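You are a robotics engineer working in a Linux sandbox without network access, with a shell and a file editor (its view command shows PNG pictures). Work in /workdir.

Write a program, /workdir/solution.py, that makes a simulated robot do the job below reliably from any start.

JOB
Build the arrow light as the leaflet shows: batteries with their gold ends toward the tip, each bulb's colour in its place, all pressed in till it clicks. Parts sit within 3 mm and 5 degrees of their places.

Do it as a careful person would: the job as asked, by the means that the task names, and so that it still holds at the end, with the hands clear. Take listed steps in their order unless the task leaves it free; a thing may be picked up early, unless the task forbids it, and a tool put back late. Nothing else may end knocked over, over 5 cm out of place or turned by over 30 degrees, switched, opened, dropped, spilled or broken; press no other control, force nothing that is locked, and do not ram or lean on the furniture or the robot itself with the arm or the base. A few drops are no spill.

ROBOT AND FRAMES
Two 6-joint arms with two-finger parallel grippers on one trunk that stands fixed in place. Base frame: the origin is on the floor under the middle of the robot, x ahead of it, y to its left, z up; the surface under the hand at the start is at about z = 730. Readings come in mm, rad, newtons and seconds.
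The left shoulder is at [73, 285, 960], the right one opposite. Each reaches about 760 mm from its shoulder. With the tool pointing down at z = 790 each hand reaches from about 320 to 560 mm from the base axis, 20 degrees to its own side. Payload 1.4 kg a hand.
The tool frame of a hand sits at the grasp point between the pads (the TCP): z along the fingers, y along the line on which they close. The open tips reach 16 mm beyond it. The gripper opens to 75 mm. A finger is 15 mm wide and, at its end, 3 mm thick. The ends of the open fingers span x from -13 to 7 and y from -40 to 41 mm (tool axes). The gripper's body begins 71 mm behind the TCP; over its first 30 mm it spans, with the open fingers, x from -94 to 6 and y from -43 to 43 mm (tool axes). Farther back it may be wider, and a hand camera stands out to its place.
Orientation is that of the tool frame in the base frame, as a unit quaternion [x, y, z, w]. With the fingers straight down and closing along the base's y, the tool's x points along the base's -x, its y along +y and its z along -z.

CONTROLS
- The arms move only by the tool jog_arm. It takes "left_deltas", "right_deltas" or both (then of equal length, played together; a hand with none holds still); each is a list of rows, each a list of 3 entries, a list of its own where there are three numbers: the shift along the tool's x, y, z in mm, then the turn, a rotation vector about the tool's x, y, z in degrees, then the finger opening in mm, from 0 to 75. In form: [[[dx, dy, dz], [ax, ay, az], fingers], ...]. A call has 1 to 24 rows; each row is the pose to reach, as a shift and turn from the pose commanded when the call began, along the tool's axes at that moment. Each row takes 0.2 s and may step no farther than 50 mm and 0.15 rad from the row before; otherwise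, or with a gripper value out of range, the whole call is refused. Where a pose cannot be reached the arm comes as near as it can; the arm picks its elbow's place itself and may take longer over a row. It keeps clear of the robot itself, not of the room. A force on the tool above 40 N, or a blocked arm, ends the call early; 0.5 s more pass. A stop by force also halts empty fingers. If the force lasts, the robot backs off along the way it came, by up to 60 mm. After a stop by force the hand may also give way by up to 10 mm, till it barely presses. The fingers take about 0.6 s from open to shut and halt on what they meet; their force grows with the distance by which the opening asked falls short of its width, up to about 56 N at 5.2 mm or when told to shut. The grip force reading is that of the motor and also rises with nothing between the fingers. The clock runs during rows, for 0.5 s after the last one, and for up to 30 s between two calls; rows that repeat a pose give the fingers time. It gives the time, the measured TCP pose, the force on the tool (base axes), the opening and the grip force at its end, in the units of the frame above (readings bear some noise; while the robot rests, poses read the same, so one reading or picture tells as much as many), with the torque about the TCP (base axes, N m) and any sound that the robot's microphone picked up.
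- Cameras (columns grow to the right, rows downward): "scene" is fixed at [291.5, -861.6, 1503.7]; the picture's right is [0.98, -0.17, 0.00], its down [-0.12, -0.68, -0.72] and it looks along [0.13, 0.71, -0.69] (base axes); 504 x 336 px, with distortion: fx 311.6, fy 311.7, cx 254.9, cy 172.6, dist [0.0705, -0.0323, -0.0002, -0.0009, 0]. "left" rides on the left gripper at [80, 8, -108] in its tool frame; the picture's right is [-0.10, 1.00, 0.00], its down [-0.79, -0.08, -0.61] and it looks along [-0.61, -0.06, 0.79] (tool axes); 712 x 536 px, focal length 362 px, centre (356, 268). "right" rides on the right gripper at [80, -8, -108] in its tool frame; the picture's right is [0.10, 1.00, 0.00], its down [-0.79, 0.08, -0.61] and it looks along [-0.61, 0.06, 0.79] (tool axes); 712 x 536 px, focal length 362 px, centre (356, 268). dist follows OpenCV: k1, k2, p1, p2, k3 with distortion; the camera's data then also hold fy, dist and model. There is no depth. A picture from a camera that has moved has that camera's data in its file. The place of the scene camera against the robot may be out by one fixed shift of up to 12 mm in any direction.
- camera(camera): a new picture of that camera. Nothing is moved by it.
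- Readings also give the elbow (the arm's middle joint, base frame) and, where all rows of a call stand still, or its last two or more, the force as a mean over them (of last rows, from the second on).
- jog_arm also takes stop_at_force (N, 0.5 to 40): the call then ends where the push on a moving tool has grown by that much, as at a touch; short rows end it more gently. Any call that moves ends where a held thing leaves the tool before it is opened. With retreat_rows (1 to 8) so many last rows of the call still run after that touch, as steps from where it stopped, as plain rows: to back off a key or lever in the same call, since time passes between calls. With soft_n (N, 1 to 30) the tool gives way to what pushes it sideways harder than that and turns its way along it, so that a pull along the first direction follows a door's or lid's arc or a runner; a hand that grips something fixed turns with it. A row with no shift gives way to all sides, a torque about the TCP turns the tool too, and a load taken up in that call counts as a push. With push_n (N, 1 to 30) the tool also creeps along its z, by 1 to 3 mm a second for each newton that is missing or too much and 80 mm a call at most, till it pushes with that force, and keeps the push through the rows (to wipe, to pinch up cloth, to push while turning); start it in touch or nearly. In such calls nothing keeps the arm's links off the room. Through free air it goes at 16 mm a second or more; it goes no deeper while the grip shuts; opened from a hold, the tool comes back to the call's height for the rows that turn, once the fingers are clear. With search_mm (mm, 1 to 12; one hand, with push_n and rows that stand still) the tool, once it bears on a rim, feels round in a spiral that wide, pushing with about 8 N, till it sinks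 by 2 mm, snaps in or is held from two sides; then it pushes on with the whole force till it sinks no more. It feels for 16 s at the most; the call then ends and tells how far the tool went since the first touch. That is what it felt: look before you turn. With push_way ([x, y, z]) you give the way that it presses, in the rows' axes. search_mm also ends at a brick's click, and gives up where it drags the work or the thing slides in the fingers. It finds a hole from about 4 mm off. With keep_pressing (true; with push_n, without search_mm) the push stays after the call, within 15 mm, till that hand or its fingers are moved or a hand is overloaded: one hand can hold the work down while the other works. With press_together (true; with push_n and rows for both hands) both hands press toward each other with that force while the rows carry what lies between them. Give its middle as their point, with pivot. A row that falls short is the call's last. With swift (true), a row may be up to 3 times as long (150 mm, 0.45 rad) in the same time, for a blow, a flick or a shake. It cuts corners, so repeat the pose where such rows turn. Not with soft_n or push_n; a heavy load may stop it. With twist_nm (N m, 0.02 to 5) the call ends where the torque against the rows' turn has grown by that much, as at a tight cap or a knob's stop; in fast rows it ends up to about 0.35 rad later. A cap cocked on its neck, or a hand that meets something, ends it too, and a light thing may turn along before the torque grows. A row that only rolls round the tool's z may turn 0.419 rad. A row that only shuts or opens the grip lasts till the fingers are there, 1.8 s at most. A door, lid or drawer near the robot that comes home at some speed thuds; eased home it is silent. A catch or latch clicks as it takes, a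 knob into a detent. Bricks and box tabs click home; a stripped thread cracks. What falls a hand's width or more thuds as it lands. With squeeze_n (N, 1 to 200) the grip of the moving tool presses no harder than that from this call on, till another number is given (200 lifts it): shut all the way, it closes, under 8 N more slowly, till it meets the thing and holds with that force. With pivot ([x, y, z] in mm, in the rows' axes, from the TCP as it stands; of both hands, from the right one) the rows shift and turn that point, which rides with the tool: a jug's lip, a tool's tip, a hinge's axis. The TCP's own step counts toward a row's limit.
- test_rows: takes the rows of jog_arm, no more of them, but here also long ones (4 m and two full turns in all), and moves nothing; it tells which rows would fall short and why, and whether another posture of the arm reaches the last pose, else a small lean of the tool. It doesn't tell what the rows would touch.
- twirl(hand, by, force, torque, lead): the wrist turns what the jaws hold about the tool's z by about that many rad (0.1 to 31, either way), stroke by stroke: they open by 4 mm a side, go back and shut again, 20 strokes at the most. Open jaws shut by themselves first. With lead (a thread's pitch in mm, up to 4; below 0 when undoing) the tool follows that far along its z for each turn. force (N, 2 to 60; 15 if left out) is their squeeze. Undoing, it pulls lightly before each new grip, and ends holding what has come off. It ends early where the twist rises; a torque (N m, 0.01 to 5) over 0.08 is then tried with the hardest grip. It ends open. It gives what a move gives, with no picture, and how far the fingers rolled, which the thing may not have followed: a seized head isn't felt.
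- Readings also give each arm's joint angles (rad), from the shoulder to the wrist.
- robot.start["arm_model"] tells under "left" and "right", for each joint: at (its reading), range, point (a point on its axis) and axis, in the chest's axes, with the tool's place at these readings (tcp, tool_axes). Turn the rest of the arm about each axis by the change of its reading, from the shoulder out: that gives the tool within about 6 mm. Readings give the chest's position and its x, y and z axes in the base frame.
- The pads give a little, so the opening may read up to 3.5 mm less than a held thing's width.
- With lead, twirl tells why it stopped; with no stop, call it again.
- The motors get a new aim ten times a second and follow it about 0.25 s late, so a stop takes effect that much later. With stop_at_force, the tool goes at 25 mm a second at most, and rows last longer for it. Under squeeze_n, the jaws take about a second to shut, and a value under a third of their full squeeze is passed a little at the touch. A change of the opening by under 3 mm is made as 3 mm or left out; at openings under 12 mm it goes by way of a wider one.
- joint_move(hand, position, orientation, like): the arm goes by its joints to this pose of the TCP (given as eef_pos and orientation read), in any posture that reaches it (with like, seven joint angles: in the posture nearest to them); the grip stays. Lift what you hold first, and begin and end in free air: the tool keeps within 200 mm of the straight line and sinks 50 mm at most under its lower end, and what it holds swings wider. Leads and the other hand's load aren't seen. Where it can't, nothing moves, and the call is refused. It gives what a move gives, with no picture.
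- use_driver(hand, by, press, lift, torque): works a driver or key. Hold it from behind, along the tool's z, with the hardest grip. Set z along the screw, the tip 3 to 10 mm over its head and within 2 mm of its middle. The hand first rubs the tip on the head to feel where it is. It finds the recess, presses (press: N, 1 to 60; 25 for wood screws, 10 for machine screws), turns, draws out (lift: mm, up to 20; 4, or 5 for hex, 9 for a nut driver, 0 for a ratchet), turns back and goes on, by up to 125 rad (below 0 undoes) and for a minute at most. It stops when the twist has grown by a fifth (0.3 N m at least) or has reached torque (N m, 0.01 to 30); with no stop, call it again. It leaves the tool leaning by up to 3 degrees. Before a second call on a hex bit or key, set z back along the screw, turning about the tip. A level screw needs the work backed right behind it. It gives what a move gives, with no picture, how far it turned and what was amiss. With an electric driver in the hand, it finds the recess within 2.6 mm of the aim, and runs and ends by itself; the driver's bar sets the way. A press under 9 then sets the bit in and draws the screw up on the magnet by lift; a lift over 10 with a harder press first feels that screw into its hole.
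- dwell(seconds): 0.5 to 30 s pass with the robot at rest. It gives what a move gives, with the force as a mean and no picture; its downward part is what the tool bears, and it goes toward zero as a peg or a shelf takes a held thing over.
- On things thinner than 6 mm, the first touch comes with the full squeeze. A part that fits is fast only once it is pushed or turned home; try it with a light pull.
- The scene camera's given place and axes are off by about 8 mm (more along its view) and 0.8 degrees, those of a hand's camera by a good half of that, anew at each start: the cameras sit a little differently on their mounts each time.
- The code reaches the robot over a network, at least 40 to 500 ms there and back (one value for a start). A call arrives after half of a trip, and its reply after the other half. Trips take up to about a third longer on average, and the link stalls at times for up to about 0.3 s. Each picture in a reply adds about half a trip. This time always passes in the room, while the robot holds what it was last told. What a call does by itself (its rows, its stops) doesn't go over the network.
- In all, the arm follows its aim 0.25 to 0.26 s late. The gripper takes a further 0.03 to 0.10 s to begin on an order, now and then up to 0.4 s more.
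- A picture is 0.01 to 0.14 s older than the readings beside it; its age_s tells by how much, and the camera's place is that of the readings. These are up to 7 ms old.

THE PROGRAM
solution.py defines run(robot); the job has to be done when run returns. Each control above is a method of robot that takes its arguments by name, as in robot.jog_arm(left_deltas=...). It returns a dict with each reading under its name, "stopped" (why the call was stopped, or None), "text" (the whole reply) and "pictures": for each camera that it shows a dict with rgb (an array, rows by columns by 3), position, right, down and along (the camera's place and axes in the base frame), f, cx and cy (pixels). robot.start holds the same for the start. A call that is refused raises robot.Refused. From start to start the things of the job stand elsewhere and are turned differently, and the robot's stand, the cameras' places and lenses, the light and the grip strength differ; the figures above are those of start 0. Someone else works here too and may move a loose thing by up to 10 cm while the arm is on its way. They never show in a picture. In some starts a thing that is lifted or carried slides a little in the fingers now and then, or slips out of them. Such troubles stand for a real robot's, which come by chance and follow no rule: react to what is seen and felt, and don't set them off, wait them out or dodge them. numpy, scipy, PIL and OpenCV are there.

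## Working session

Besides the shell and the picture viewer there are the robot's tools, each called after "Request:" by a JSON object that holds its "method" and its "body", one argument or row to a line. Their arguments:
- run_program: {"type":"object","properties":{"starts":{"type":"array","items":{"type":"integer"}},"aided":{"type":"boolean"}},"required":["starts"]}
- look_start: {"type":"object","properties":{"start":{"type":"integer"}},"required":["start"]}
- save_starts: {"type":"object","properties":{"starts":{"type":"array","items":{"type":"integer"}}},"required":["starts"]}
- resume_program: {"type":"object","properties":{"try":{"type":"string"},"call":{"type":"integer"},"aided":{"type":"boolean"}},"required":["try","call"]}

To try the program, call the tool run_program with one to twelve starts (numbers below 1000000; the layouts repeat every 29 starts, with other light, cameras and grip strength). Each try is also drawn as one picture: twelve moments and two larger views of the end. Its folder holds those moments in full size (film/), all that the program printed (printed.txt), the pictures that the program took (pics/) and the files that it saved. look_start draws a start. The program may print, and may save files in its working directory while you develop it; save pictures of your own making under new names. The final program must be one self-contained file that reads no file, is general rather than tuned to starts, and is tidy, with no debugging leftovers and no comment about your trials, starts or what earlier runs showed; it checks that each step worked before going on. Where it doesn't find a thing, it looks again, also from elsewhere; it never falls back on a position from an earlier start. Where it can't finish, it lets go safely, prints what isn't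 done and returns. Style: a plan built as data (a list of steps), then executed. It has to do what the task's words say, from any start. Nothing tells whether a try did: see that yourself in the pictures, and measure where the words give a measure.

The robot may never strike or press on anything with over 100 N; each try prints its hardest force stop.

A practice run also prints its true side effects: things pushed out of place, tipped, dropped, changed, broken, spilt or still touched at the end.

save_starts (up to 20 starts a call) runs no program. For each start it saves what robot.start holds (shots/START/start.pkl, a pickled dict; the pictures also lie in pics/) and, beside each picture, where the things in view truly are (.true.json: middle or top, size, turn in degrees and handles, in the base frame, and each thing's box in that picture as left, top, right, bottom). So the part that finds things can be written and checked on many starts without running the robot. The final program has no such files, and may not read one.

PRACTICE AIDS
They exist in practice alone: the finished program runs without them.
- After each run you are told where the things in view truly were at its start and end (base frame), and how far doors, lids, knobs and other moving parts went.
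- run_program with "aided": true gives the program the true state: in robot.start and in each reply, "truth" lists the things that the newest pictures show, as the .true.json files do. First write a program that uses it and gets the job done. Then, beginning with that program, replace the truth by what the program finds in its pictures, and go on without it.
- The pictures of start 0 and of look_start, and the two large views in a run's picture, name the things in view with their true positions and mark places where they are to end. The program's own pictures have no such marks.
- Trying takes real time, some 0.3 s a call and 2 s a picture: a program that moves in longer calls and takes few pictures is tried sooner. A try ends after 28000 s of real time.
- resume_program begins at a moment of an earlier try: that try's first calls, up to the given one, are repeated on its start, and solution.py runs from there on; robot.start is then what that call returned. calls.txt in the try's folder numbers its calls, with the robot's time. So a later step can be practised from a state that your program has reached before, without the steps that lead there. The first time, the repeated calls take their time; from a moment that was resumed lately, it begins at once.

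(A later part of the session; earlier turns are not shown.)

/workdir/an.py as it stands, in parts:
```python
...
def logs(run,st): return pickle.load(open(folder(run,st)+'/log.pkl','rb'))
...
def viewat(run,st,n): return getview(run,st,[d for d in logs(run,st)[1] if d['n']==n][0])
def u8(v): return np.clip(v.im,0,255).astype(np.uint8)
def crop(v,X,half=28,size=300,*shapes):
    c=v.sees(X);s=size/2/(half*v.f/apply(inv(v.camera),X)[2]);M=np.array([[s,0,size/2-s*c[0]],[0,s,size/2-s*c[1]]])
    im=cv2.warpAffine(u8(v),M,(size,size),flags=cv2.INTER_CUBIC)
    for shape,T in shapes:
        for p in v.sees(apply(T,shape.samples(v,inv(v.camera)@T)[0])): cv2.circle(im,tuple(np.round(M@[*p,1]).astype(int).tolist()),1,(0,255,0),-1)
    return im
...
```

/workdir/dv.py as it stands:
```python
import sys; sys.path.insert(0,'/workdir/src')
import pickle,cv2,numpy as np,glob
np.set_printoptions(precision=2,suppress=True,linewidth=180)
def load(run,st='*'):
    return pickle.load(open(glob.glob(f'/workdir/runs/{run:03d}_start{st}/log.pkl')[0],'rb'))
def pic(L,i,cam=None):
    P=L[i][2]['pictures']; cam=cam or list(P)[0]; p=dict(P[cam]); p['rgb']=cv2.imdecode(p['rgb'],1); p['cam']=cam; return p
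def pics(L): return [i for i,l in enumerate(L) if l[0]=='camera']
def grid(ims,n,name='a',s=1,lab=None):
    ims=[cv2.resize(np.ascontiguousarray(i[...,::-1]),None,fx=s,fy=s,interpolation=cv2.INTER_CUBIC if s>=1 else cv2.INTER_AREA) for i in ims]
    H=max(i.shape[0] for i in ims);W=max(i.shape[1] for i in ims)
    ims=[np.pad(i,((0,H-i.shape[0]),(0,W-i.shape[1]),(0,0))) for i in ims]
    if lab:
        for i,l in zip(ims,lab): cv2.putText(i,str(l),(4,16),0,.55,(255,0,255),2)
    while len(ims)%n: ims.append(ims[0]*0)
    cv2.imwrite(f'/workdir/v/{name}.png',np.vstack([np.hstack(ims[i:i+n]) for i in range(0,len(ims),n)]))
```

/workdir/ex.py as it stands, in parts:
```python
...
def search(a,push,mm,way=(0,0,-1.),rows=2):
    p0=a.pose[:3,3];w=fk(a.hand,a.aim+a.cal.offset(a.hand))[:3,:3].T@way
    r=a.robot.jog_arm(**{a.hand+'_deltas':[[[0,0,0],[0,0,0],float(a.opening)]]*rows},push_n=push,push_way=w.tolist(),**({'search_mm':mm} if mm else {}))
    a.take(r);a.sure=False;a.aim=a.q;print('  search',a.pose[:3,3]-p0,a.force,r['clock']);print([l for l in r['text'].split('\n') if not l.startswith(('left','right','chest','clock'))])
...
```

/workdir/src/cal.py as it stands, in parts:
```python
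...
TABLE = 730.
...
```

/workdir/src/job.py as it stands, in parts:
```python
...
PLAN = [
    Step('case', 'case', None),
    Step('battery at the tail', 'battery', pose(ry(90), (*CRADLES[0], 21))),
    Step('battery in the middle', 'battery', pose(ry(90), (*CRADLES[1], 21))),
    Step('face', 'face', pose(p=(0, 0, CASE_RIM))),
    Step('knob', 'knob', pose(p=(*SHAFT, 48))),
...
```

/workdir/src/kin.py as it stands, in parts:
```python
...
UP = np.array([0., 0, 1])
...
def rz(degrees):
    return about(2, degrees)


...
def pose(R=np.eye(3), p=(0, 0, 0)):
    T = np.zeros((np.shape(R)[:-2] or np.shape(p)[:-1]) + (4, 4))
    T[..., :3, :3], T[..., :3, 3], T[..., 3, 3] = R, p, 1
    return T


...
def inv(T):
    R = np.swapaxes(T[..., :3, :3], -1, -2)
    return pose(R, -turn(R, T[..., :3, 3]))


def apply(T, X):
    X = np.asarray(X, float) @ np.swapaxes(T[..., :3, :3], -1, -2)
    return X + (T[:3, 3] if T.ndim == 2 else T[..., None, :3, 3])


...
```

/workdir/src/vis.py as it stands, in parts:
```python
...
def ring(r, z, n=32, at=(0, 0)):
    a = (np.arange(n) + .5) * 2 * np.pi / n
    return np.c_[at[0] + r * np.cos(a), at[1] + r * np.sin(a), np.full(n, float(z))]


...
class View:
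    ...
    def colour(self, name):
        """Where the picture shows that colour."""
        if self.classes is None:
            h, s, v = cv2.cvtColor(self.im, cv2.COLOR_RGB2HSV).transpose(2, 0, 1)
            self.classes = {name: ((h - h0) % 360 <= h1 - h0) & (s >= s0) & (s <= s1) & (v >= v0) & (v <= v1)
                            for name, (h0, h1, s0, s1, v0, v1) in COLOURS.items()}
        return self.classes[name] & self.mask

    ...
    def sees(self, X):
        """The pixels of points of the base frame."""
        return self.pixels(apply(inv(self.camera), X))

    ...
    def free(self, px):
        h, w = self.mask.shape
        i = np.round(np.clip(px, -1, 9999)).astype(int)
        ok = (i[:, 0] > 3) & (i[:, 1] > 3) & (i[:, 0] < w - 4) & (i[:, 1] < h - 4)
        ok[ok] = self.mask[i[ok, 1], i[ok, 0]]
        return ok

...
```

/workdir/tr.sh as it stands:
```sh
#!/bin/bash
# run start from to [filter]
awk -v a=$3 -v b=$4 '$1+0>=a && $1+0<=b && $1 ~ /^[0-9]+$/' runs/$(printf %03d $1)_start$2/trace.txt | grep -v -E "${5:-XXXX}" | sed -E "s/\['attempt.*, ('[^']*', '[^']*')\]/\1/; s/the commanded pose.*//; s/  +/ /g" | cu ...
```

```bash
cd /workdir && cat > t49.py <<'E'
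exec(open('an.py').read())
L=logs(33,10)[1]
for d in L:
    b=[t for t in d['truth'] or [] if 'blue push' in t['name'] and t['centre'][0]>620 and t['centre'][1]>-300]
    if b: print(d['n'],b[0]['centre'],end='; ')
ims=[u8(viewat(33,10,n)) for n in (829,832,843,855)]
grid(ims,2)
E
python3 t49.py; sed -n 3,22p runs/033_start10/trace.txt | cut -c1-150
```

```text
43 [648.0, -250.0, 750.0]; 46 [648.0, -250.0, 750.0]; 59 [648.0, -250.0, 750.0]; 62 [648.0, -250.0, 750.0]; 65 [648.0, -250.0, 750.0]; 83 [648.0, -250.0, 750.0]; 86 [648.0, -250.0, 750.0]; 90 [648.0, -250.0, 750.0]; 99 [717.0, -181.0, 741.0]; 102 [717.0, -181.0, 741.0]; 111 [717.0, -181.0, 741.0]; 116 [717.0, -181.0, 741.0]; 123 [717.0, -181.0, 741.0]; 127 [717.0, -181.0, 741.0]; 129 [717.0, -181.0, 741.0]; 131 [717.0, -181.0, 741.0]; 133 [717.0, -181.0, 741.0]; 136 [717.0, -181.0, 741.0]; 142 [717.0, -181.0, 741.0]; 152 [717.0, -181.0, 741.0]; 155 [717.0, -181.0, 741.0]; 159 [717.0, -181.0, 741.0]; 165 [717.0, -181.0, 741.0]; 169 [717.0, -181.0, 741.0]; 176 [717.0, -181.0, 741.0]; 180 [717.0, -181.0, 741.0]; 186 [717.0, -181.0, 741.0]; 189 [717.0, -181.0, 741.0]; 192 [717.0, -181.0, 741.0]; 198 [717.0, -181.0, 741.0]; 207 [717.0, -181.0, 741.0]; 215 [717.0, -181.0, 741.0]; 218 [717.0, -181.0, 741.0]; 226 [717.0, -181.0, 741.0]; 231 [717.0, -181.0, 741.0]; 236 [717.0, -181.0, 741.0]; 238 [717.0, -181.0, 741.0]; 240 [717.0, -181.0, 741.0]; 242 [717.0, -181.0, 741.0]; 245 [717.0, -181.0, 741.0]; 251 [717.0, -181.0, 741.0]; 254 [717.0, -181.0, 741.0]; 258 [717.0, -181.0, 741.0]; 263 [717.0, -181.0, 741.0]; 266 [717.0, -181.0, 741.0]; 268 [717.0, -181.0, 741.0]; 270 [717.0, -181.0, 741.0]; 272 [717.0, -181.0, 741.0]; 274 [717.0, -181.0, 741.0]; 277 [717.0, -181.0, 741.0]; 283 [717.0, -181.0, 741.0]; 294 [717.0, -181.0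, 741.0]; 302 [717.0, -181.0, 741.0]; 305 [717.0, -181.0, 741.0]; 313 [717.0, -181.0, 741.0]; 317 [717.0, -181.0, 741.0]; 319 [717.0, -181.0, 741.0]; 321 [717.0, -181.0, 741.0]; 323 [717.0, -181.0, 741.0]; 325 [717.0, -181.0, 741.0]; 327 [717.0, -181.0, 741.0]; 331 [717.0, -181.0, 741.0]; 337 [717.0, -181.0, 741.0]; 349 [717.0, -181.0, 741.0]; 352 [717.0, -181.0, 741.0]; 355 [717.0, -181.0, 741.0]; 363 [717.0, -181.0, 741.0]; 367 [717.0, -181.0, 741.0]; 375 [717.0, -181.0, 741.0]; 378 [717.0, -181.0, 741.0]; 383 [717.0, -181.0, 741.0]; 387 [717.0, -181.0, 741.0]; 394 [717.0, -181.0, 741.0]; 398 [717.0, -181.0, 741.0]; 404 [717.0, -181.0, 741.0]; 407 [717.0, -181.0, 741.0]; 410 [717.0, -181.0, 741.0]; 416 [717.0, -181.0, 741.0]; 428 [717.0, -181.0, 741.0]; 431 [717.0, -181.0, 741.0]; 434 [717.0, -181.0, 741.0]; 440 [717.0, -181.0, 741.0]; 444 [717.0, -181.0, 741.0]; 447 [717.0, -181.0, 741.0]; 453 [717.0, -181.0, 741.0]; 468 [717.0, -181.0, 741.0]; 478 [717.0, -181.0, 741.0]; 481 [717.0, -181.0, 741.0]; 485 [717.0, -181.0, 741.0]; 494 [717.0, -181.0, 741.0]; 498 [717.0, -181.0, 741.0]; 505 [717.0, -181.0, 741.0]; 509 [717.0, -181.0, 741.0]; 516 [717.0, -181.0, 741.0]; 519 [717.0, -181.0, 741.0]; 521 [717.0, -181.0, 741.0]; 524 [717.0, -181.0, 741.0]; 530 [717.0, -181.0, 741.0]; 542 [717.0, -181.0, 741.0]; 545 [717.0, -181.0, 741.0]; 549 [717.0, -181.0, 741.0]; 554 [717.0, -181.0, 741.0]; 558 [717.0, -181.0, 741.0]; 565 [717.0, -181.0, 741.0]; 568 [717.0, -181.0, 741.0]; 573 [717.0, -181.0, 741.0]; 577 [717.0, -181.0, 741.0]; 580 [717.0, -181.0, 741.0]; 586 [717.0, -181.0, 741.0]; 600 [717.0, -181.0, 741.0]; 603 [717.0, -181.0, 741.0]; 607 [717.0, -181.0, 741.0]; 616 [717.0, -181.0, 741.0]; 619 [717.0, -181.0, 741.0]; 627 [717.0, -181.0, 741.0]; 631 [717.0, -181.0, 741.0];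 636 [717.0, -181.0, 741.0]; 639 [717.0, -181.0, 741.0]; 641 [717.0, -181.0, 741.0]; 645 [717.0, -181.0, 741.0]; 648 [717.0, -181.0, 741.0]; 654 [717.0, -181.0, 741.0]; 668 [717.0, -181.0, 741.0]; 672 [717.0, -181.0, 741.0]; 675 [717.0, -181.0, 741.0]; 682 [717.0, -181.0, 741.0]; 686 [717.0, -181.0, 741.0]; 694 [717.0, -181.0, 741.0]; 697 [717.0, -181.0, 741.0]; 705 [717.0, -181.0, 741.0]; 709 [717.0, -181.0, 741.0]; 711 [717.0, -181.0, 741.0]; 714 [717.0, -181.0, 741.0]; 721 [717.0, -181.0, 741.0]; 733 [717.0, -181.0, 741.0]; 736 [717.0, -181.0, 741.0]; 739 [717.0, -181.0, 741.0]; 744 [717.0, -181.0, 741.0]; 748 [717.0, -181.0, 741.0]; 751 [717.0, -181.0, 741.0]; 757 [717.0, -181.0, 741.0]; 767 [717.0, -181.0, 741.0]; 771 [717.0, -181.0, 741.0]; 774 [717.0, -181.0, 741.0]; 780 [717.0, -181.0, 741.0]; 784 [717.0, -181.0, 741.0]; 791 [717.0, -181.0, 741.0]; 795 [717.0, -181.0, 741.0]; 800 [717.0, -181.0, 741.0]; 804 [717.0, -181.0, 741.0]; 806 [717.0, -181.0, 741.0]; 809 [717.0, -181.0, 741.0]; 815 [717.0, -181.0, 741.0]; 826 [717.0, -181.0, 741.0]; 829 [717.0, -181.0, 741.0]; 832 [717.0, -181.0, 741.0]; 837 [717.0, -181.0, 741.0]; 840 [717.0, -181.0, 741.0]; 843 [717.0, -181.0, 741.0]; 848 [717.0, -181.0, 741.0]; 851 [717.0, -181.0, 741.0]; 855 [717.0, -181.0, 741.0]; 860 [717.0, -181.0, 741.0]; 863 [717.0, -181.0, 741.0]; 866 [717.0, -181.0, 741.0]; 870 [717.0, -181.0, 741.0]; 873 [717.0, -181.0, 741.0]; 876 [717.0, -181.0, 741.0]; 881 [717.0, -181.0, 741.0]; 884 [717.0, -181.0, 741.0]; 888 [717.0, -181.0, 741.0];         face [533.  247.6 751.1] ax[0.0, -1.0, 0.0] flat=False s344
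        plaque [ 653.  -394.1  747.4] ax[-0.29, -0.96, -0.03] flat=False s93
        knob [520.6 420.4 740.1] ax[0.0, 0.0, 1.0] flat=True s31
        blue [ 484.  -341.5  770.7] ax[-0.0, 0.0, 1.0] flat=True s27
        blue [ 644.  -253.1  751.4] ax[-0.76, -0.57, 0.3] flat=False s25
        yellow [ 422.5 -256.2  742.9] ax[0.33, -0.91, 0.26] flat=True s23
        red [ 533.7 -367.9  771.2] ax[0.0, 0.0, 1.0] flat=True s19
        battery [ 567.1 -404.3  745.7] ax[-1.0, -0.03, 0.0] flat=True s18
        red [ 513.8 -278.6  751.5] ax[-0.25, -0.93, 0.26] flat=True s18
        blue [ 638.9 -493.5  751.5] ax[-0.45, 0.85, 0.26] flat=True s17
        red [ 566.5 -463.7  751.5] ax[-0.18, 0.95, 0.26] flat=True s15
        battery [ 436.6 -494.9  737. ] ax[0.25, 0.97, -0.0] flat=True s13
        red [ 541.3 -375.5  751.6] ax[-0.41, 0.88, 0.22] flat=False s12
        yellow [ 562.6 -520.6  751.8] ax[0.74, 0.62, 0.26] flat=True s9
  40    74 find_case 
  43   108 look r ['case'] (556.6,-62.2,-91.2) err[0.6 0.8 0. ] dyaw-0.2
  43   108 move_case (556.6,-62.2,-91.2) -> (370.0,20.0,-48.0)
  46   114 look r ['case'] (556.5,-62.3,-91.2) err[0.5 0.7 0. ] dyaw-0.2
  46   114 close_on right case [556.5 -62.3 730. ] ax[-0.02, -1.0, -0.0] flat=False s0 err[0.5 0.7 0. ] dyaw-0.2 tool [517.6 -49.3 757.6] lean10 roll0
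  48   117 reach [-1.1 -0.2  0. ] F-0.8
```

View /workdir/v/a.png

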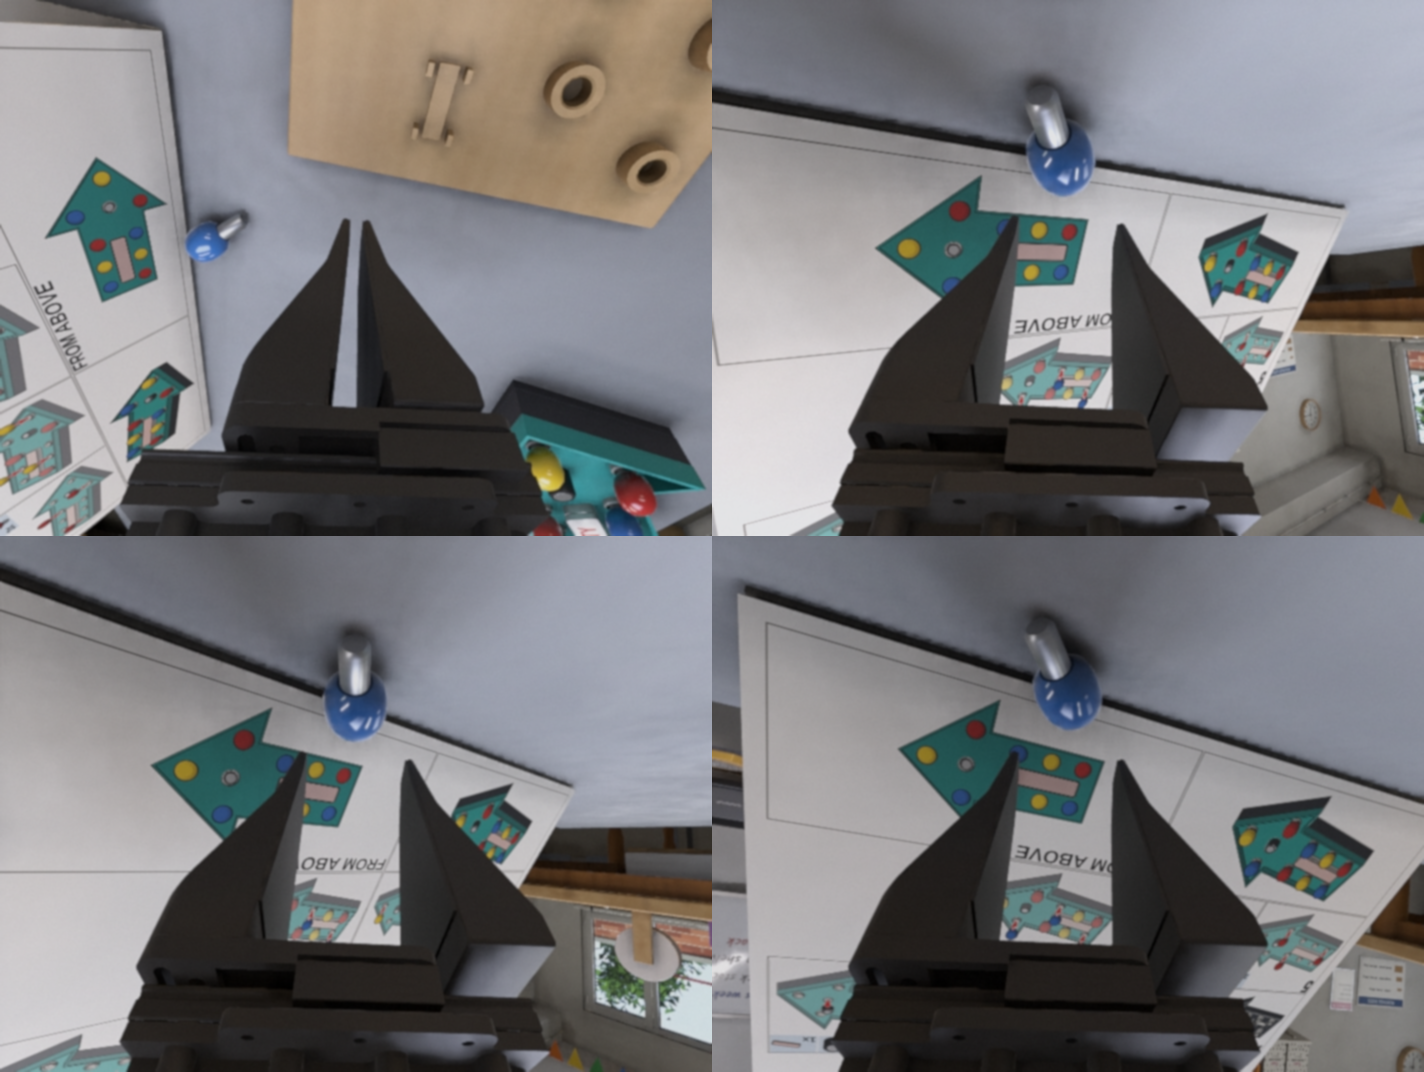

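```bash
cd /workdir && cat > t49.py <<'E'
exec(open('an.py').read())
for n in (829,832,840,843,855,866):
    v=viewat(33,10,n);X=np.array([724.,-177,742])
    px = v.sees(ring(28, X[2], 16, X)); cols, rows = np.round(px[v.free(px)]).astype(int).T
    print(n,len(cols),v.colour('table')[rows, cols].sum())
E
python3 t49.py; head -30 t45.py t46.py t47.py | cut -c1-200; ./tr.sh 33 17 60 200 'reach|look r' | cut -c1-190 | head -70
```

```text
829 16 10
832 16 8
840 16 9
843 16 7
855 16 4
866 16 4
==> t45.py <==
exec(open('an.py').read())
import time,re
from multiprocessing import Pool
cv2.setNumThreads(1)
def terr2(truth,kind,T):
    X=apply(T,[0,0,{'face':9,'case':24}.get(kind,-9*(kind in GLOBES))]);c=[t['centre'] for t in truth or [] if KEY[kind] in t['name']]
    return min((X-t for t in np.array(c)),key=np.linalg.norm) if c else np.full(3,np.nan)
def make(depth,tilt0,enough):
  def in_hand(view, kind, G):
    def attempt(guess, tilt, shift):
        sight=unit(guess[:3,3]-view.camera[:3,3])@guess[:3,:3]
        doubt=outer_spread(guess, [8,tilt,8], [shift, .7, shift]);doubt[3:,3:]+=np.outer(sight,sight)/depth**2
        T, share, hits, _ = fit([(view, view.camera)], SHAPES[kind], guess, doubt, (10, 8, 6, 5, 4, 3, 2, 2))
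        return share * (hits > 20), T, hits
    best = attempt(G, tilt0, 1.5)
    tip=apply(view.cover[1]@inv(view.camera)@G,[[0,0,-26]])
    hidden=view.cover[0].hidden(tip,view.cover[1][:3,3])[0]
    for x, z, tilt in itertools.product((0, -5, 5), (0, 5), (0, -14, 14)):
        if best[0] > enough or hidden: break
        other = attempt(pose(ry(tilt) @ G[:3, :3], G[:3, 3] + [x, 0, z]), 7, 3)
        best = other if other[0] > best[0] + .1 and other[2] > best[2] + 5 else best
    return best[1] if best[0] > .45 else G
  return in_hand
VAR=[(99,1.5,.7),(99,.7,.7),(.9,.7,.7),(99,.35,.7),(.7,.35,.7)]
def one(st):
    L=open(folder(31,st)+'/trace.txt').read().split('\n');starts=[int(l.split()[0]) for l in L if '========' in l];out=[]
    old={int(l.split()[0]):[float(x) for x in re.search(r'err\[(.*?)\]',l)[1].split()] for l in L if ' feel ' in l and 'err[' in l}
    grabs=[int(l.split()[0]) for l in L if ' close_on width' in l]
    last=-1;Gs=None
    for d in logs(31,st)[1]:

==> t46.py <==
exec(open('an.py').read())
import time
from multiprocessing import Pool
cv2.setNumThreads(1)
def one(st):
    j=load(31,st,1);out=[];g=Ground(j.furniture(False))
    for d in logs(31,st)[1][::7][:14]+[d for d in logs(31,st)[1] if st==10 and d['n']>900][::3]:
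        v=getview(31,st,d)
        for p in find_parts(v,['red','yellow','blue','battery','knob','plaque'],g,lambda X:X[0]>680 and X[1]>-200):
            if p.place[0]>690: out.append(f"{st} {d['n']} {fp(p)} {terr(type('R',(),{'truth':d['truth']}),p.kind,p.T)}")
    return out
if __name__=='__main__':
    for o in Pool(2).map(one,(0,6,7,10,14,17,21,23),1): print(*o,sep='\n')

==> t47.py <==
exec(open('an.py').read())
j=load(31,23,11);v=viewat(31,23,717);p=[p for p in j.loose if p.kind=='yellow' and p.place[2]>780][0];print(fp(p),[s.name for s in j.placed])
v.cover=cover(j.placed[:-1]),inv(v.d['things']['case'])@v.camera
p.T=v.d['things']['case']@raised(PLAN[10].seat,1)
T=fit([(v,v.camera)],GLOBES['yellow'],p.T,lying_doubt(6,.7,4,1.5)(p.T),(7,5,4,3,2,2));print(T[0][:3,3],T[1:3],judge(v,'yellow',T[0]),share_of(v,v.colour('yellow'),GLOBES['yellow'].patch(v,inv(v.camera
print(np.median(cv2.cvtColor(v.im,cv2.COLOR_RGB2HSV)[GLOBES['yellow'].patch(v,inv(v.camera)@T[0])==1],axis=0))
j=load(31,10,14);arm=j.arms['right'];j.arm=arm
for a in range(0,360,20):
    p=Part('blue',pose(rz(a),[705,-161,TABLE])@LYING['blue']);g=j.any_grasp(arm,p);print(a,g and (ft(g.tool)[-25:],g.hold.width,round(g.cost)),end='; ')
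 64 144 find_case 
 67 149 look l ['board', 'case'] (370.7,17.5,-36.3) err[ 1.7 -0.5 0. ] dyaw-0.3
 67 149 ======== 1 battery at the tail cpu 36
 74 162 inspect battery [ 389.3 -140.6 739.2] ax[-0.96, -0.28, -0.08] flat=False s41 err[ 0.3 -0.6 -3.8]
 77 169 close_on right battery [ 391.1 -140.2 741.5] ax[-0.95, -0.27, -0.16] flat=False s41 err[ 2.1 -0.2 -1.5] tool [ 388.7 -139. 753.9] lean0 roll-8 yaw16 cost 6.0 hold (0, 
 80 175 height_over 0.1 F[0.8 0.3 0.2]
 82 179 close_on width 13.3 G [-2.1 -0. 12.5] z[0.99, -0.0, 0.16] x[-0.16, 0.13, 0.98]
 83 179 feel w13.3 [-2.7 -0. 13.1] z[0.98, -0.01, 0.18] x[-0.18, 0.13, 0.98] err[ 3. -0.2 -2. ]
 87 188 feel w13.3 [-3.1 0.3 13.2] z[0.98, -0.01, 0.21] x[-0.21, 0.13, 0.97] err[-2.2 1.2 -3.2]
 87 188 lower [294.8 74.4 770.5] lean-12 roll4 yaw144
 88 192 height_over 4.7 F[ 0.1 -0.6 1.6]
 89 194 height_over 5.5 F[-0.6 0.7 5.3]
 89 194 lower h5.5 off[ 0.4 -0.6] F[-0.6 0.7 5.3] search False
 90 194 feel w13.3 [-3.4 0.2 13.9] z[0.98, -0.01, 0.21] x[-0.21, 0.13, 0.97] err[-2.5 1.6 -3.9]
 90 194 miss [ 1.7 -0.1 4.1] turn [-0.3 -0.5 0.1]
 90 194 lower [293.3 74.4 771.2] lean-12 roll4 yaw144
 91 197 height_over 5.1 F[-1.5 0.5 2.4]
 91 197 height_over 5.1 F[-1.5 0.5 2.4]
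 91 197 lower h5.1 off[-0.3 -1.5] F[-1.5 0.5 2.4] search False
 92 197 feel w13.3 [-3.5 0.2 14. ] z[0.98, -0.01, 0.21] x[-0.2, 0.13, 0.97] err[-2. 2. -3.9]
 92 197 miss [-1. -0.7 4.1] turn [-0.3 -0.4 0.1]
 95 202 press_home hard 0
 98 206 shows True err[ 1.2 0.6 -7. ]
 102 212 height_over 3.7 F[-0.1 -0.4 5.7]
 103 213 height_over 4.0 F[-0.3 0.1 11.2]
 104 214 height_over 5.1 F[-0.8 -0.7 17.7]
 105 216 height_over 4.9 F[-0.6 0. 22. ]
 106 217 height_over 4.9 F[ 0.1 -0.8 25.9]
 107 219 height_over 0.6 F[-0.8 -0.9 28.5]
 108 220 height_over 0.5 F[-0.4 -0.6 31.7]
 109 222 # STOP stopped in row 4 (right hand): the held thing left the tool; 
 110 224 press_home clicked False
 110 224 press_home hard 1
 116 234 shows True err[ 1. 0.6 -6. ]
 119 239 height_over 4.6 F[1.1 0.5 6.3]
 120 240 height_over 5.6 F[ 0.7 -0.2 14.7]
 121 241 height_over 6.2 F[-0.5 -0.2 20. ]
 122 242 height_over 6.1 F[ 0.9 -0.7 23. ]
 123 244 height_over 5.7 F[-0.3 -0.9 27.7]
 124 245 height_over 2.1 F[-0.7 -0.7 30.3]
 125 246 height_over 2.4 F[ 0.2 0.9 33.6]
 126 247 # STOP stopped in row 3 (right hand): the arm was blocked (hand on something outside); 
 128 250 press_home clicked False
 128 250 press_home hard 2
 131 253 shows True err[ 0.5 0.9 -6. ]
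 134 258 height_over 5.1 F[1.2 0.8 5.9]
 135 260 height_over 1.1 F[-1.2 1.9 7.7]
 136 261 height_over 1.1 F[-1.4 0.7 16.5]
 137 262 height_over 0.5 F[-1.2 1.1 20.3]
 138 263 height_over -0.3 F[-0.5 -0.1 25.6]
 139 264 height_over -2.4 F[-2.1 0.7 28.9]
 140 266 height_over -3.8 F[-0.8 -0.2 31.3]
 141 267 # STOP stopped in row 3 (right hand): the arm was blocked; 
 143 270 press_home clicked False
 143 270 press_home hard 3
 147 278 shows True err[ 0.4 1. -6. ]
 150 284 height_over 5.7 F[1.3 0. 8.8]
 151 285 height_over 5.1 F[ 0.2 -0.1 12.1]
 152 286 height_over 6.0 F[ 1.1 1. 20.6]
 153 287 height_over 6.1 F[ 0.1 -0.3 22.9]
 154 289 height_over 5.3 F[ 0.3 -0.6 26. ]
 155 290 height_over 1.9 F[ 0.2 0. 29.4]
 156 291 height_over 2.4 F[-0.2 1.1 33.7]
 157 292 # STOP stopped in row 3 (right hand): the arm was blocked (hand on something outside); 
 159 295 press_home clicked False
 159 295 press_home hard 4
 162 298 shows False err[ 1.4 0.6 -6. ]
 165 302 shows True err[ 1.1 0.5 -6. ]
 170 311 height_over 3.1 F[0.4 0.9 5. ]
 171 312 height_over 4.1 F[ 0.4 0.3 13. ]
```

```bash
cd /workdir && cat pf.py; python3 pf.py 33 | cut -c1-250 | head -40; cat > t49.py <<'E'
exec(open('an.py').read())
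ims=[]
for st,ns in ((17,(92,98,116,131,147)),):
    for n in ns:
        v=viewat(33,st,n);C=v.d['things']['case'];X=(C@PLAN[1].seat)[:3,3]+6*UP
        ims.append(crop(v,X,45,450))
        print(n,[ (t['centre'],t.get('yaw')) for t in v.d['truth'] if 'batt' in t['name'] or 'light case' in t['name']])
grid(ims,3)
E
python3 t49.py
```

```text
import sys,re,glob
for run in sys.argv[1:]:
  for d in sorted(glob.glob(f'runs/{int(run):03d}_start*')):
    import os
    if not os.path.exists(d+'/trace.txt'): continue
    L=open(d+'/trace.txt').read().split('\n');out=[];cur=None;name=''
    for l in L:
        if '========' in l: name=l.split('======== ')[1].split(' cpu')[0].split()[1][:3]+l.split('======== ')[1].split()[0]
        if 'press_home hard' in l: cur=[]
        elif cur is not None and 'height_over' in l:
            m=re.search(r'height_over (\S+) F\[(.*)\]',l);cur.append((float(m[1]),float(m[2].split()[-1])))
        elif cur is not None and 'STOP' in l: cur.append((0,-1))
        elif cur is not None and 'press_home clicked' in l:
            ok='True' in l
            out.append(f"{name}:{'' if ok else 'NO'}{max([c[1] for c in cur],default=0):.0f}"+('' if ok else f'(h{[c[0] for c in cur if c[1]>0][-1:]})'));cur=None
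    print(d[5:],' '.join(out))
033_start0 bat1:13 bat2:8 kno4:12 pla5:18 red6:21 red7:13 red8:18 yel9:18 yel10:14 yel11:18 blu12:18 blu13:16 blu14:15
033_start1 bat1:10 bat2:5 kno4:17 pla5:25 red6:13 red7:16 red8:21 yel9:18 yel10:16 yel11:12 blu12:12 blu13:16 blu14:21
033_start10 bat1:7 bat2:5 kno4:19 pla5:13 red6:17 red7:NO31(h[-4.6]) red7:14 red8:17 yel9:21 yel10:22 yel11:13 blu12:14 blu13:17
033_start13 bat1:3 bat2:9 kno4:27 pla5:19 red6:19 red7:18 red8:19 yel9:17 yel10:17 yel11:19 blu12:12 blu13:12 blu14:22
033_start17 bat1:NO32(h[0.5]) bat1:NO34(h[2.4]) bat1:NO31(h[-3.8]) bat1:NO34(h[2.4]) bat1:NO34(h[1.3]) bat1:8 bat2:8 kno4:13 pla5:22 red6:14 red7:10 red8:17 yel9:16 yel10:13 yel11:16 blu12:21 blu13:17 blu14:14
033_start19 bat1:6 bat2:5 kno4:13 pla5:15 red6:19 red7:13 red8:22 yel9:18 yel10:14 yel11:13 blu12:22 blu13:13 blu14:14
033_start20 bat1:9 bat2:NO31(h[0.1]) bat2:NO32(h[-1.1]) bat2:NO32(h[0.6]) bat2:NO32(h[0.8]) bat2:NO29(h[0.4]) bat2:6 kno4:7 pla5:23 red6:17 red7:12 red8:22 yel9:13 yel10:19 yel11:13 blu12:14 blu13:12 blu14:19
033_start21 bat1:NO31(h[1.4]) bat1:NO32(h[-1.0]) bat1:NO33(h[2.4]) bat1:NO29(h[1.9]) bat1:NO29(h[2.5]) bat1:8 bat2:10 kno4:17 pla5:19 red6:NO28(h[-4.0]) red6:19 red7:24 red8:12 yel9:11 yel10:25 yel11:22 blu12:17 blu13:16 blu14:22
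033_start23 bat1:11 bat2:9 kno4:14 pla5:23 red6:17 red7:17 red8:12 yel9:20 yel10:26 yel11:13 blu12:12 blu13:18 blu14:21
033_start3 bat1:10 bat2:9 kno4:13 pla5:23 red6:21 red7:16 red8:NO32(h[-1.1]) red8:23 yel9:22 yel10:22 yel11:12 blu12:NO29(h[-2.7]) blu12:0 blu13:17 blu14:14
033_start6 bat1:6 bat2:4 kno4:14 pla5:18 red6:17 red7:25 red8:22 yel9:8 yel10:NO31(h[-2.9]) yel10:20 yel11:14 blu12:18 blu13:21 blu14:NO29(h[-4.3]) blu14:15
033_start7 
92 [([369.0, 18.0, 754.0], -36.0), ([515.0, -150.0, 746.0], -92.0), ([295.0, 71.0, 765.0], -37.0)]
98 [([369.0, 18.0, 754.0], -36.0), ([515.0, -150.0, 746.0], -92.0), ([293.0, 73.0, 758.0], -36.0)]
116 [([369.0, 18.0, 754.0], -36.0), ([515.0, -150.0, 746.0], -92.0), ([293.0, 73.0, 757.0], -38.0)]
131 [([369.0, 18.0, 754.0], -36.0), ([515.0, -150.0, 746.0], -92.0), ([293.0, 73.0, 757.0], -37.0)]
147 [([369.0, 18.0, 754.0], -36.0), ([515.0, -150.0, 746.0], -92.0), ([293.0, 73.0, 757.0], -36.0)]
```

View /workdir/v/a.png

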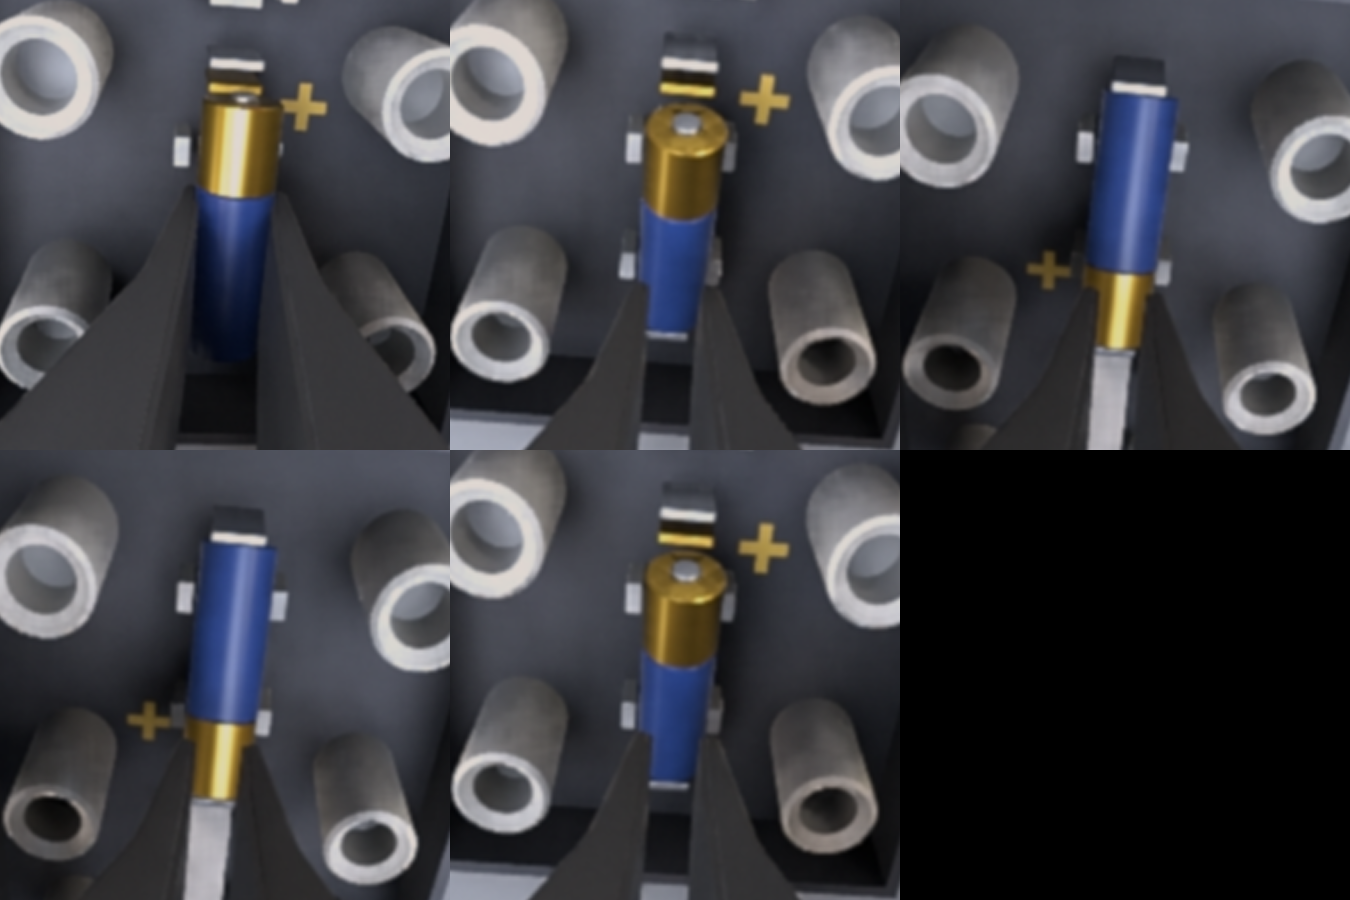

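```bash
cd /workdir && cat > t50.py <<'E'
exec(open('an.py').read())
import re
for run in (33,31):
  for d in sorted(glob.glob(f'runs/{run:03d}_start*')):
    st=int(d.split('start')[1]);L=open(d+'/trace.txt').read().split('\n');step=0;V={v['n']:v for v in logs(run,st)[1]}
    for i,l in enumerate(L):
        if '========' in l: step=int(l.split('======== ')[1].split()[0])
        if 'press_home hard 0' in l and step in (1,2):
            k=next(k for k in range(i,len(L)) if 'press_home clicked' in L[k] or 'FAILED' in L[k]);seg=L[i:k+1]
            sh=[s for s in seg if 'shows' in s]
            if not sh: continue
            n=int(sh[0].split()[0]);v=V[n];T={'c':None}
            c=[t for t in v['truth'] if 'light case' in t['name']]
            if not c: continue
            C=pose(rz(c[0]['yaw']),[*c[0]['centre'][:2],TABLE]);S=C@PLAN[step].seat
            b=min([t for t in v['truth'] if 'batt' in t['name']],key=lambda t:np.linalg.norm(t['centre']-S[:3,3]))
            H=[re.search(r'height_over (\S+) F\[(.*)\]',s) for s in seg if 'height_over' in s]
            miss=[s for s in L[:i] if ' miss ' in s][-1];low=[s for s in L[:i] if ' lower h' in s][-1]
            print(run,st,step,'true',apply(inv(C),b['centre'])-PLAN[step].seat[:3,3],'dyaw',(b['yaw']-c[0]['yaw']+180)%360-180,[(float(m[1]),round(float(m[2].split()[-1]))) for m in H][:3],seg[-1].split()[-1],'|',low.split()[3],miss.split('miss')[1])
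E
python3 t50.py; grep -n "CRADLE" -B1 -A6 src/shapes.py | head -60
```

```text
33 0 1 true [ 0.33 -0.64  6.  ] dyaw 0.0 [(0.4, 6), (-3.1, 13)] True | h0.3  [ 0.2 -0.1  1.3] turn [ 0.  -0.1  0.4]
33 0 2 true [-0.19  0.43  6.  ] dyaw 0.0 [(0.8, 8), (-3.9, 8)] True | h0.9  [2.2 0.  0.1] turn [ 0.5 -2.4  0.3]
33 1 1 true [-0.01  0.76  6.  ] dyaw 0.0 [(0.0, 6), (-0.5, 10)] True | h2.3  [ 1.1 -0.8 -0.7] turn [-8.  -7.2  1. ]
33 1 2 true [0.05 0.97 6.  ] dyaw 0.0 [(-1.6, 5)] True | h0.6  [ 0.7 -0.3  0.2] turn [1.6 1.4 0.4]
33 10 1 true [ 0.07 -0.65  7.  ] dyaw 1.0 [(2.2, 6), (-2.8, 7)] True | h0.7  [-2.3  0.6  0.7] turn [-6.2 -5.6 -1.2]
33 10 2 true [ 0.12 -0.44  7.  ] dyaw 0.0 [(0.7, 5)] True | h-0.4  [-2.9  3.2  3.8] turn [-5.8 -5.2 -0.7]
33 13 1 true [0.5  0.41 6.  ] dyaw 0.0 [(-1.4, 3)] True | h4.0  [ 1.7 -1.1  2.7] turn [ 1.   1.3 -0.3]
33 13 2 true [-0.08  1.34  6.  ] dyaw -1.0 [(2.0, 6), (-1.1, 9)] True | h-0.4  [ 0.4  0.8 -0.5] turn [ 0.1  0.1 -0. ]
33 17 1 true [-0.31 -0.18  7.  ] dyaw 0.0 [(3.7, 6), (4.0, 11), (5.1, 18)] False | h5.1  [-1.  -0.7  4.1] turn [-0.3 -0.4  0.1]
33 17 1 true [-0.09  1.22  6.  ] dyaw 0.0 [(1.5, 6), (-2.6, 8)] True | h2.8  [0.7 0.8 1.7] turn [-1.5 -2.1  0.4]
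33 17 2 true [-0.3  -0.06  6.  ] dyaw 0.0 [(1.9, 6), (-1.3, 8)] True | h0.7  [0.  0.3 1. ] turn [ 0.1  0.2 -0.3]
33 19 1 true [0.07 0.98 6.  ] dyaw 0.0 [(1.6, 6)] True | h2.7  [-0.3 -0.2  1.1] turn [-4.1 -3.7  0.1]
33 19 2 true [0.12 0.18 6.  ] dyaw 0.0 [(0.3, 5)] True | h1.5  [-0.3  1.3  2.5] turn [-2.1 -1.9  0.5]
33 20 1 true [-0.31 -0.18  6.  ] dyaw 1.0 [(1.2, 5), (-2.4, 9)] True | h0.3  [0.1 0.  0.2] turn [0.1 0.1 0.9]
33 20 2 true [-0.3  -0.06  7.  ] dyaw -3.0 [(3.4, 7), (3.3, 11), (4.3, 18)] False | h-1.5  [-0.2  1.7  1.4] turn [-0.4 -0.5 -0.5]
33 20 2 true [-0.3  -0.06  5.  ] dyaw 0.0 [(2.5, 6)] True | h3.3  [0.6 0.1 1. ] turn [ 2.2  3.  -1. ]
33 21 1 true [ 4.51 -1.55  7.  ] dyaw 0.0 [(4.3, 6), (4.9, 11), (5.5, 17)] False | h5.5  [-1.9  0.6  3.8] turn [-0.  -0.   0.1]
33 21 1 true [ 0.51 -1.62  6.  ] dyaw 1.0 [(2.0, 6), (-2.3, 8)] True | h4.1  [-0.9  0.4  2.1] turn [-0.  -4.2  0.6]
33 21 2 true [ 0.52 -1.61  7.  ] dyaw -2.0 [(2.3, 5), (1.0, 10)] True | h3.2  [3.7 1.1 1.3] turn [-0.1 -4.5 -0.9]
33 23 1 true [-0.09  1.22  4.  ] dyaw -4.0 [(1.8, 6), (1.8, 11)] True | h2.4  [0.6 0.4 0.1] turn [ 3.2  4.4 -2.4]
33 23 2 true [-0.3  -0.06  6.  ] dyaw 0.0 [(1.2, 6), (-0.6, 9)] True | h2.9  [-0.1  0.1  0.8] turn [ 0.8  1.1 -0.1]
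33 3 1 true [-0.31 -0.18  6.  ] dyaw 0.0 [(1.3, 5), (-1.4, 10)] True | h-0.3  [-2.1  1.5  1.5] turn [-5.5 -7.5 -0.3]
33 3 2 true [-0.3  -0.06  7.  ] dyaw 0.0 [(1.3, 5), (-0.7, 9)] True | h1.0  [-0.8  0.9  0.6] turn [ 1.2  1.6 -0.4]
33 6 1 true [ 0.27 -0.98  6.  ] dyaw 0.0 [(1.7, 6)] True | h1.1  [-0.2 -0.3  0.3] turn [ 0.2  0.3 -0.5]
33 6 2 true [ 0.28 -0.87  7.  ] dyaw -1.0 [(-1.8, 4)] True | h3.0  [-3.8  1.   3.3] turn [-2.8 -3.8 -1.3]
4-SOCKETS = [(u, v) for u in (-114.5, -64.5, -14.5) for v in (33, -33)] + [(49.5, 52), (49.5, -52), (105.5, 0)]
5:CRADLES = [(-93.5, 0), (-35.5, 0)]
6-SHAFT = (52.5, 0)
7-PEGS = [(-99.5, 0), (-29.5, 0)]
8-HOLDERS = [(-110 + 55 * i, -80) for i in range(5)] + [(-82.5 + 55 * i, -28) for i in range(4)]
9-CASE_RIM, SOCKET_TOP, FACE_PLATE, FACE_RIM, BOARD_TOP, HOLDER_TOP = 34., 42., 4., 18., 9., 23.6
10-
11-
--
41-    shape.blocks += [ring(3, 48, 8, SHAFT), at_height(ARROW[[0, 1, 5, 6]], 10)]
42:    shape.blocks += [at_height(oblong((u + du, dv), 3, 1.5), 21.4) for u, _ in CRADLES for du in (-13, 13) for dv in (-9.2, 9.2)]
43-    return shape
44-
45-
46-def face_shape():
47-    shape = Shape()
48-    add_face(shape, 0)
```

```bash
cd /workdir && for s in 0 1 6 17 20; do echo "--- $s"; grep -B7 "cannot go in as" runs/033_start$s/trace.txt | grep -E "close_on|feel|FAILED|lower h|miss" | cut -c1-215; done
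```

```text
--- 0
  65   173 close_on right battery [ 382.6 -376.4  742. ] ax[-0.9, -0.42, -0.08] flat=False s33 err[-0.4  1.6 -0. ] tool [ 380.8 -377.2  754.5] lean0 roll0 yaw25 cost 5.8 hold (0, 0, 0) 14
  71   187 close_on width 13.0 G [-2.6  0.  13.2] z[1.0, -0.0, 0.08] x[-0.08, -0.01, 1.0]
  72   187 feel w13.0 [-2.4  0.  13.5] z[0.99, -0.01, 0.14] x[-0.14, -0.01, 0.99] err[-1.7  1.8  0.7]
  72   187 FAILED the battery cannot go in as it is held ['attempt:2333', 'put_in:2234', 'line_up:2187']
--- 1
 146   327 lower h2.8 off[-0.1  1. ] F[-0.4 -0.2  3.2] search True
 147   327 feel w13.1 [ 4.9 -0.3  7. ] z[-0.98, -0.02, -0.2] x[-0.2, 0.0, 0.98] err[-3.   4.1  3.1]
 147   327 miss [-3.1  2.8  3.1] turn [-6.5 -5.8 -1.6]
 148   330 FAILED the battery cannot go in as it is held ['attempt:2333', 'put_in:2253', 'line_up:2187']
--- 6
 157   354 lower h1.8 off[ 1.1 -0.3] F[1.  1.1 1.7] search False
 158   354 feel w13.3 [ 1.6 -0.3  7. ] z[-0.98, -0.01, -0.19] x[-0.19, -0.0, 0.98] err[-3.9  4.3  2.5]
 158   354 miss [-3.6  2.1  3.5] turn [-4.8 -6.7 -1. ]
 161   359 feel w13.3 [ 1.9 -0.4  6.6] z[-0.98, -0.02, -0.18] x[-0.18, -0.0, 0.98] err[-4.7  3.8  4. ]
 161   359 FAILED the battery cannot go in as it is held ['attempt:2333', 'put_in:2253', 'line_up:2187']
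--- 17
 402   697 close_on right plaque [ 395.8 -404.1  745.3] ax[-0.03, -0.99, -0.15] flat=False s98 err[-0.2 -1.1  1.3] dyaw-0.0 tool [ 396.2 -420.8  752.6] lean-5 roll-5 yaw-92 cost 2.9 hold (18, 0, 0) 28
 406   705 close_on width 28.3 G [16.4  0.   8. ] z[-0.07, -0.0, -1.0] x[-1.0, -0.0, 0.07]
 407   705 feel w28.3 [14.9 -0.5  8. ] z[-0.05, -0.06, -1.0] x[-1.0, 0.01, 0.05] err[-1.2 -1.   1.6] dyaw-0.2
 407   705 FAILED the plaque cannot go in as it is held ['attempt:2333', 'put_in:2234', 'line_up:2187']
--- 20
 272   498 lower h3.2 off[ 0.2 -0.4] F[-2.8 -3.8  2.9] search True
 273   498 feel w13.3 [-1.4  0.1  3.3] z[0.93, -0.01, 0.38] x[-0.38, -0.02, 0.93] err[0.7 1.9 4.9]
 273   498 miss [-0.4  2.1  4.9] turn [2.9 3.9 0.7]
 274   501 FAILED the battery cannot go in as it is held ['attempt:2333', 'put_in:2253', 'line_up:2187']
```

```bash
cd /workdir && awk '/======== 13/{f=1} /FAILED/{if(f){print; exit}} f' runs/033_start0/trace.txt | grep -E "close_on|feel|FAILED|lower|miss|push" | cut -c1-170 | awk 'NR<26 || NR>74'
```

```text
 755  1657 close_on right blue [ 594.3 -402.   753. ] ax[-0.89, -0.36, 0.27] flat=False s31 err[-2.7 -1.7  0.6] tool [ 590.  -403.7  759.8] lean20 roll0 yaw22 cost 2.2 ho
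 763  1675 close_on width 24.1 G [-4.5 -0.   6.3] z[0.82, 0.0, -0.58] x[0.58, -0.01, 0.82]
 764  1675 feel w24.1 [-6.5  0.3  7.4] z[0.97, 0.04, -0.23] x[0.23, -0.02, 0.97] err[1.2 0.2 8.5]
 767  1684 feel w24.1 [-5.4  0.4  8.9] z[0.85, 0.01, -0.52] x[0.52, -0.02, 0.85] err[-1.8  4.3 -1.3]
 779  1712 close_on right blue [ 279.  -298.3  742.1] ax[-0.18, -0.95, 0.26] flat=True s34 err[-3.4  0.2 -3.3] tool [ 278.6 -300.2  748.1] lean-36 roll0 yaw-101 cost 4.3 
 785  1726 close_on width 24.9 G [-4.7  0.   5.3] z[-0.62, 0.0, -0.78] x[-0.78, 0.01, 0.62]
 786  1726 feel w24.9 [-4.4  0.2  5.2] z[-0.62, -0.01, -0.78] x[-0.78, -0.03, 0.62] err[-3.   0.3 -2.9]
 791  1742 feel w24.9 [-3.4 -0.   3. ] z[-0.62, -0.02, -0.78] x[-0.78, -0.05, 0.62] err[-4.1  2.3 -0.2]
 794  1748 feel w24.9 [-2.6 -0.   1.7] z[-0.62, -0.01, -0.78] x[-0.78, -0.1, 0.62] err[-2.7  2.6  0.1]
 796  1752 feel w24.9 [-2.6 -0.   1.8] z[-0.63, -0.01, -0.78] x[-0.78, -0.07, 0.63] err[-2.2  1.5  0.5]
 796  1752 lower [422.8 -32.2 790.3] lean39 roll-1 yaw101
 797  1757 lower h13.7 off[-1.3  0.6] F[-2.  -2.2  6. ] search False
 798  1757 feel w24.9 [-3.  -0.2  2.3] z[-0.63, -0.02, -0.78] x[-0.78, -0.07, 0.63] err[-2.6  3.7  0.1]
 798  1757 miss [ 0.5 -0.7 13.7] turn [-0.2  0.4  0. ]
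 798  1757 lower [423.2 -32.4 790.4] lean39 roll-1 yaw101
 799  1761 lower h15.5 off[-3.9 -2.1] F[-3.1 -2.6  8. ] search False
 800  1761 feel w24.9 [-3.1 -0.1  2.5] z[-0.63, -0.03, -0.78] x[-0.78, -0.06, 0.63] err[-3.3  3.6  0.4]
 800  1761 miss [-2.8 -1.7 14.1] turn [-0.6  1.4  0. ]
 800  1761 lower [425.7 -31.3 790.5] lean39 roll-1 yaw101
 801  1766 lower h15.5 off[-2.3  0.2] F[-2.4 -2.4  8.3] search False
 802  1766 feel w24.9 [-3.3 -0.2  2.7] z[-0.63, -0.02, -0.78] x[-0.77, -0.07, 0.63] err[-3.5  4.4  0.1]
 802  1766 miss [ 1.8  0.6 13.7] turn [-0.1  0.9  0. ]
 802  1766 lower [424.6 -31.7 790.5] lean39 roll-1 yaw101
 803  1770 lower h15.9 off[0.3 1. ] F[-1.9 -2.   7.5] search False
 804  1770 feel w24.9 [-3.2 -0.1  2.5] z[-0.63, -0.03, -0.78] x[-0.77, -0.08, 0.63] err[-3.4  3.7  0.4]
 841  1881 lower h16.3 off[0.9 0. ] F[-1.  -2.5  8.4] search False
 842  1881 feel w24.9 [-3.4  0.   2.8] z[-0.65, -0.0, -0.76] x[-0.74, -0.23, 0.63] err[-3.9  4.  -0.3]
 842  1881 miss [ 5.6  2.2 14.2] turn [ 0.  -0.6  0. ]
 845  1888 feel w24.9 [-2.9 -0.   2.1] z[-0.65, -0.02, -0.76] x[-0.73, -0.26, 0.63] err[-3.4  3.2  0.5]
 847  1892 feel w24.9 [-2.9  0.   2.1] z[-0.65, -0.01, -0.76] x[-0.74, -0.21, 0.64] err[-3.2  2.1 -0.1]
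 847  1892 lower [422.9 -32.1 790.3] lean41 roll-1 yaw103
 848  1896 lower h13.5 off[-1.3  0.5] F[-3.2 -1.9  7. ] search False
 849  1896 feel w24.9 [-3.1  0.   2.5] z[-0.65, -0.01, -0.76] x[-0.74, -0.23, 0.64] err[-2.8  3.3 -0.1]
 849  1896 miss [ 0.7 -0.7 13.6] turn [-0.  -0.2  0. ]
 849  1896 lower [424.1 -31.3 790.4] lean41 roll-1 yaw103
 850  1900 lower h14.3 off[-2.   0.1] F[-4.3 -1.6  5.4] search False
 851  1900 feel w24.9 [-3.3 -0.   2.7] z[-0.65, -0.01, -0.76] x[-0.74, -0.22, 0.64] err[-3.2  4.2 -0.2]
 851  1900 miss [ 0.3 -0.2 13.4] turn [0.  0.4 0. ]
 851  1900 lower [422.6 -31.2 790.4] lean41 roll-1 yaw103
 852  1905 push (9,) {'search_mm': 5}
 854  1923 lower h16.2 off[5.1 0.9] F[-0.4 -0.9  1.4] search True
 855  1923 feel w24.9 [-3.5 -0.   3.2] z[-0.65, -0.01, -0.76] x[-0.74, -0.23, 0.64] err[-3.1  2.6 -0.4]
 855  1923 miss [ 4.   7.8 14.2] turn [ 6.  -0.2  0. ]
 858  1930 feel w24.9 [-3.4  0.1  2.7] z[-0.66, -0.01, -0.76] x[-0.74, -0.17, 0.65] err[-3.   3.9  0.4]
 859  1934 FAILED the blue does not go in ['attempt:2333', 'put_in:2260']
```

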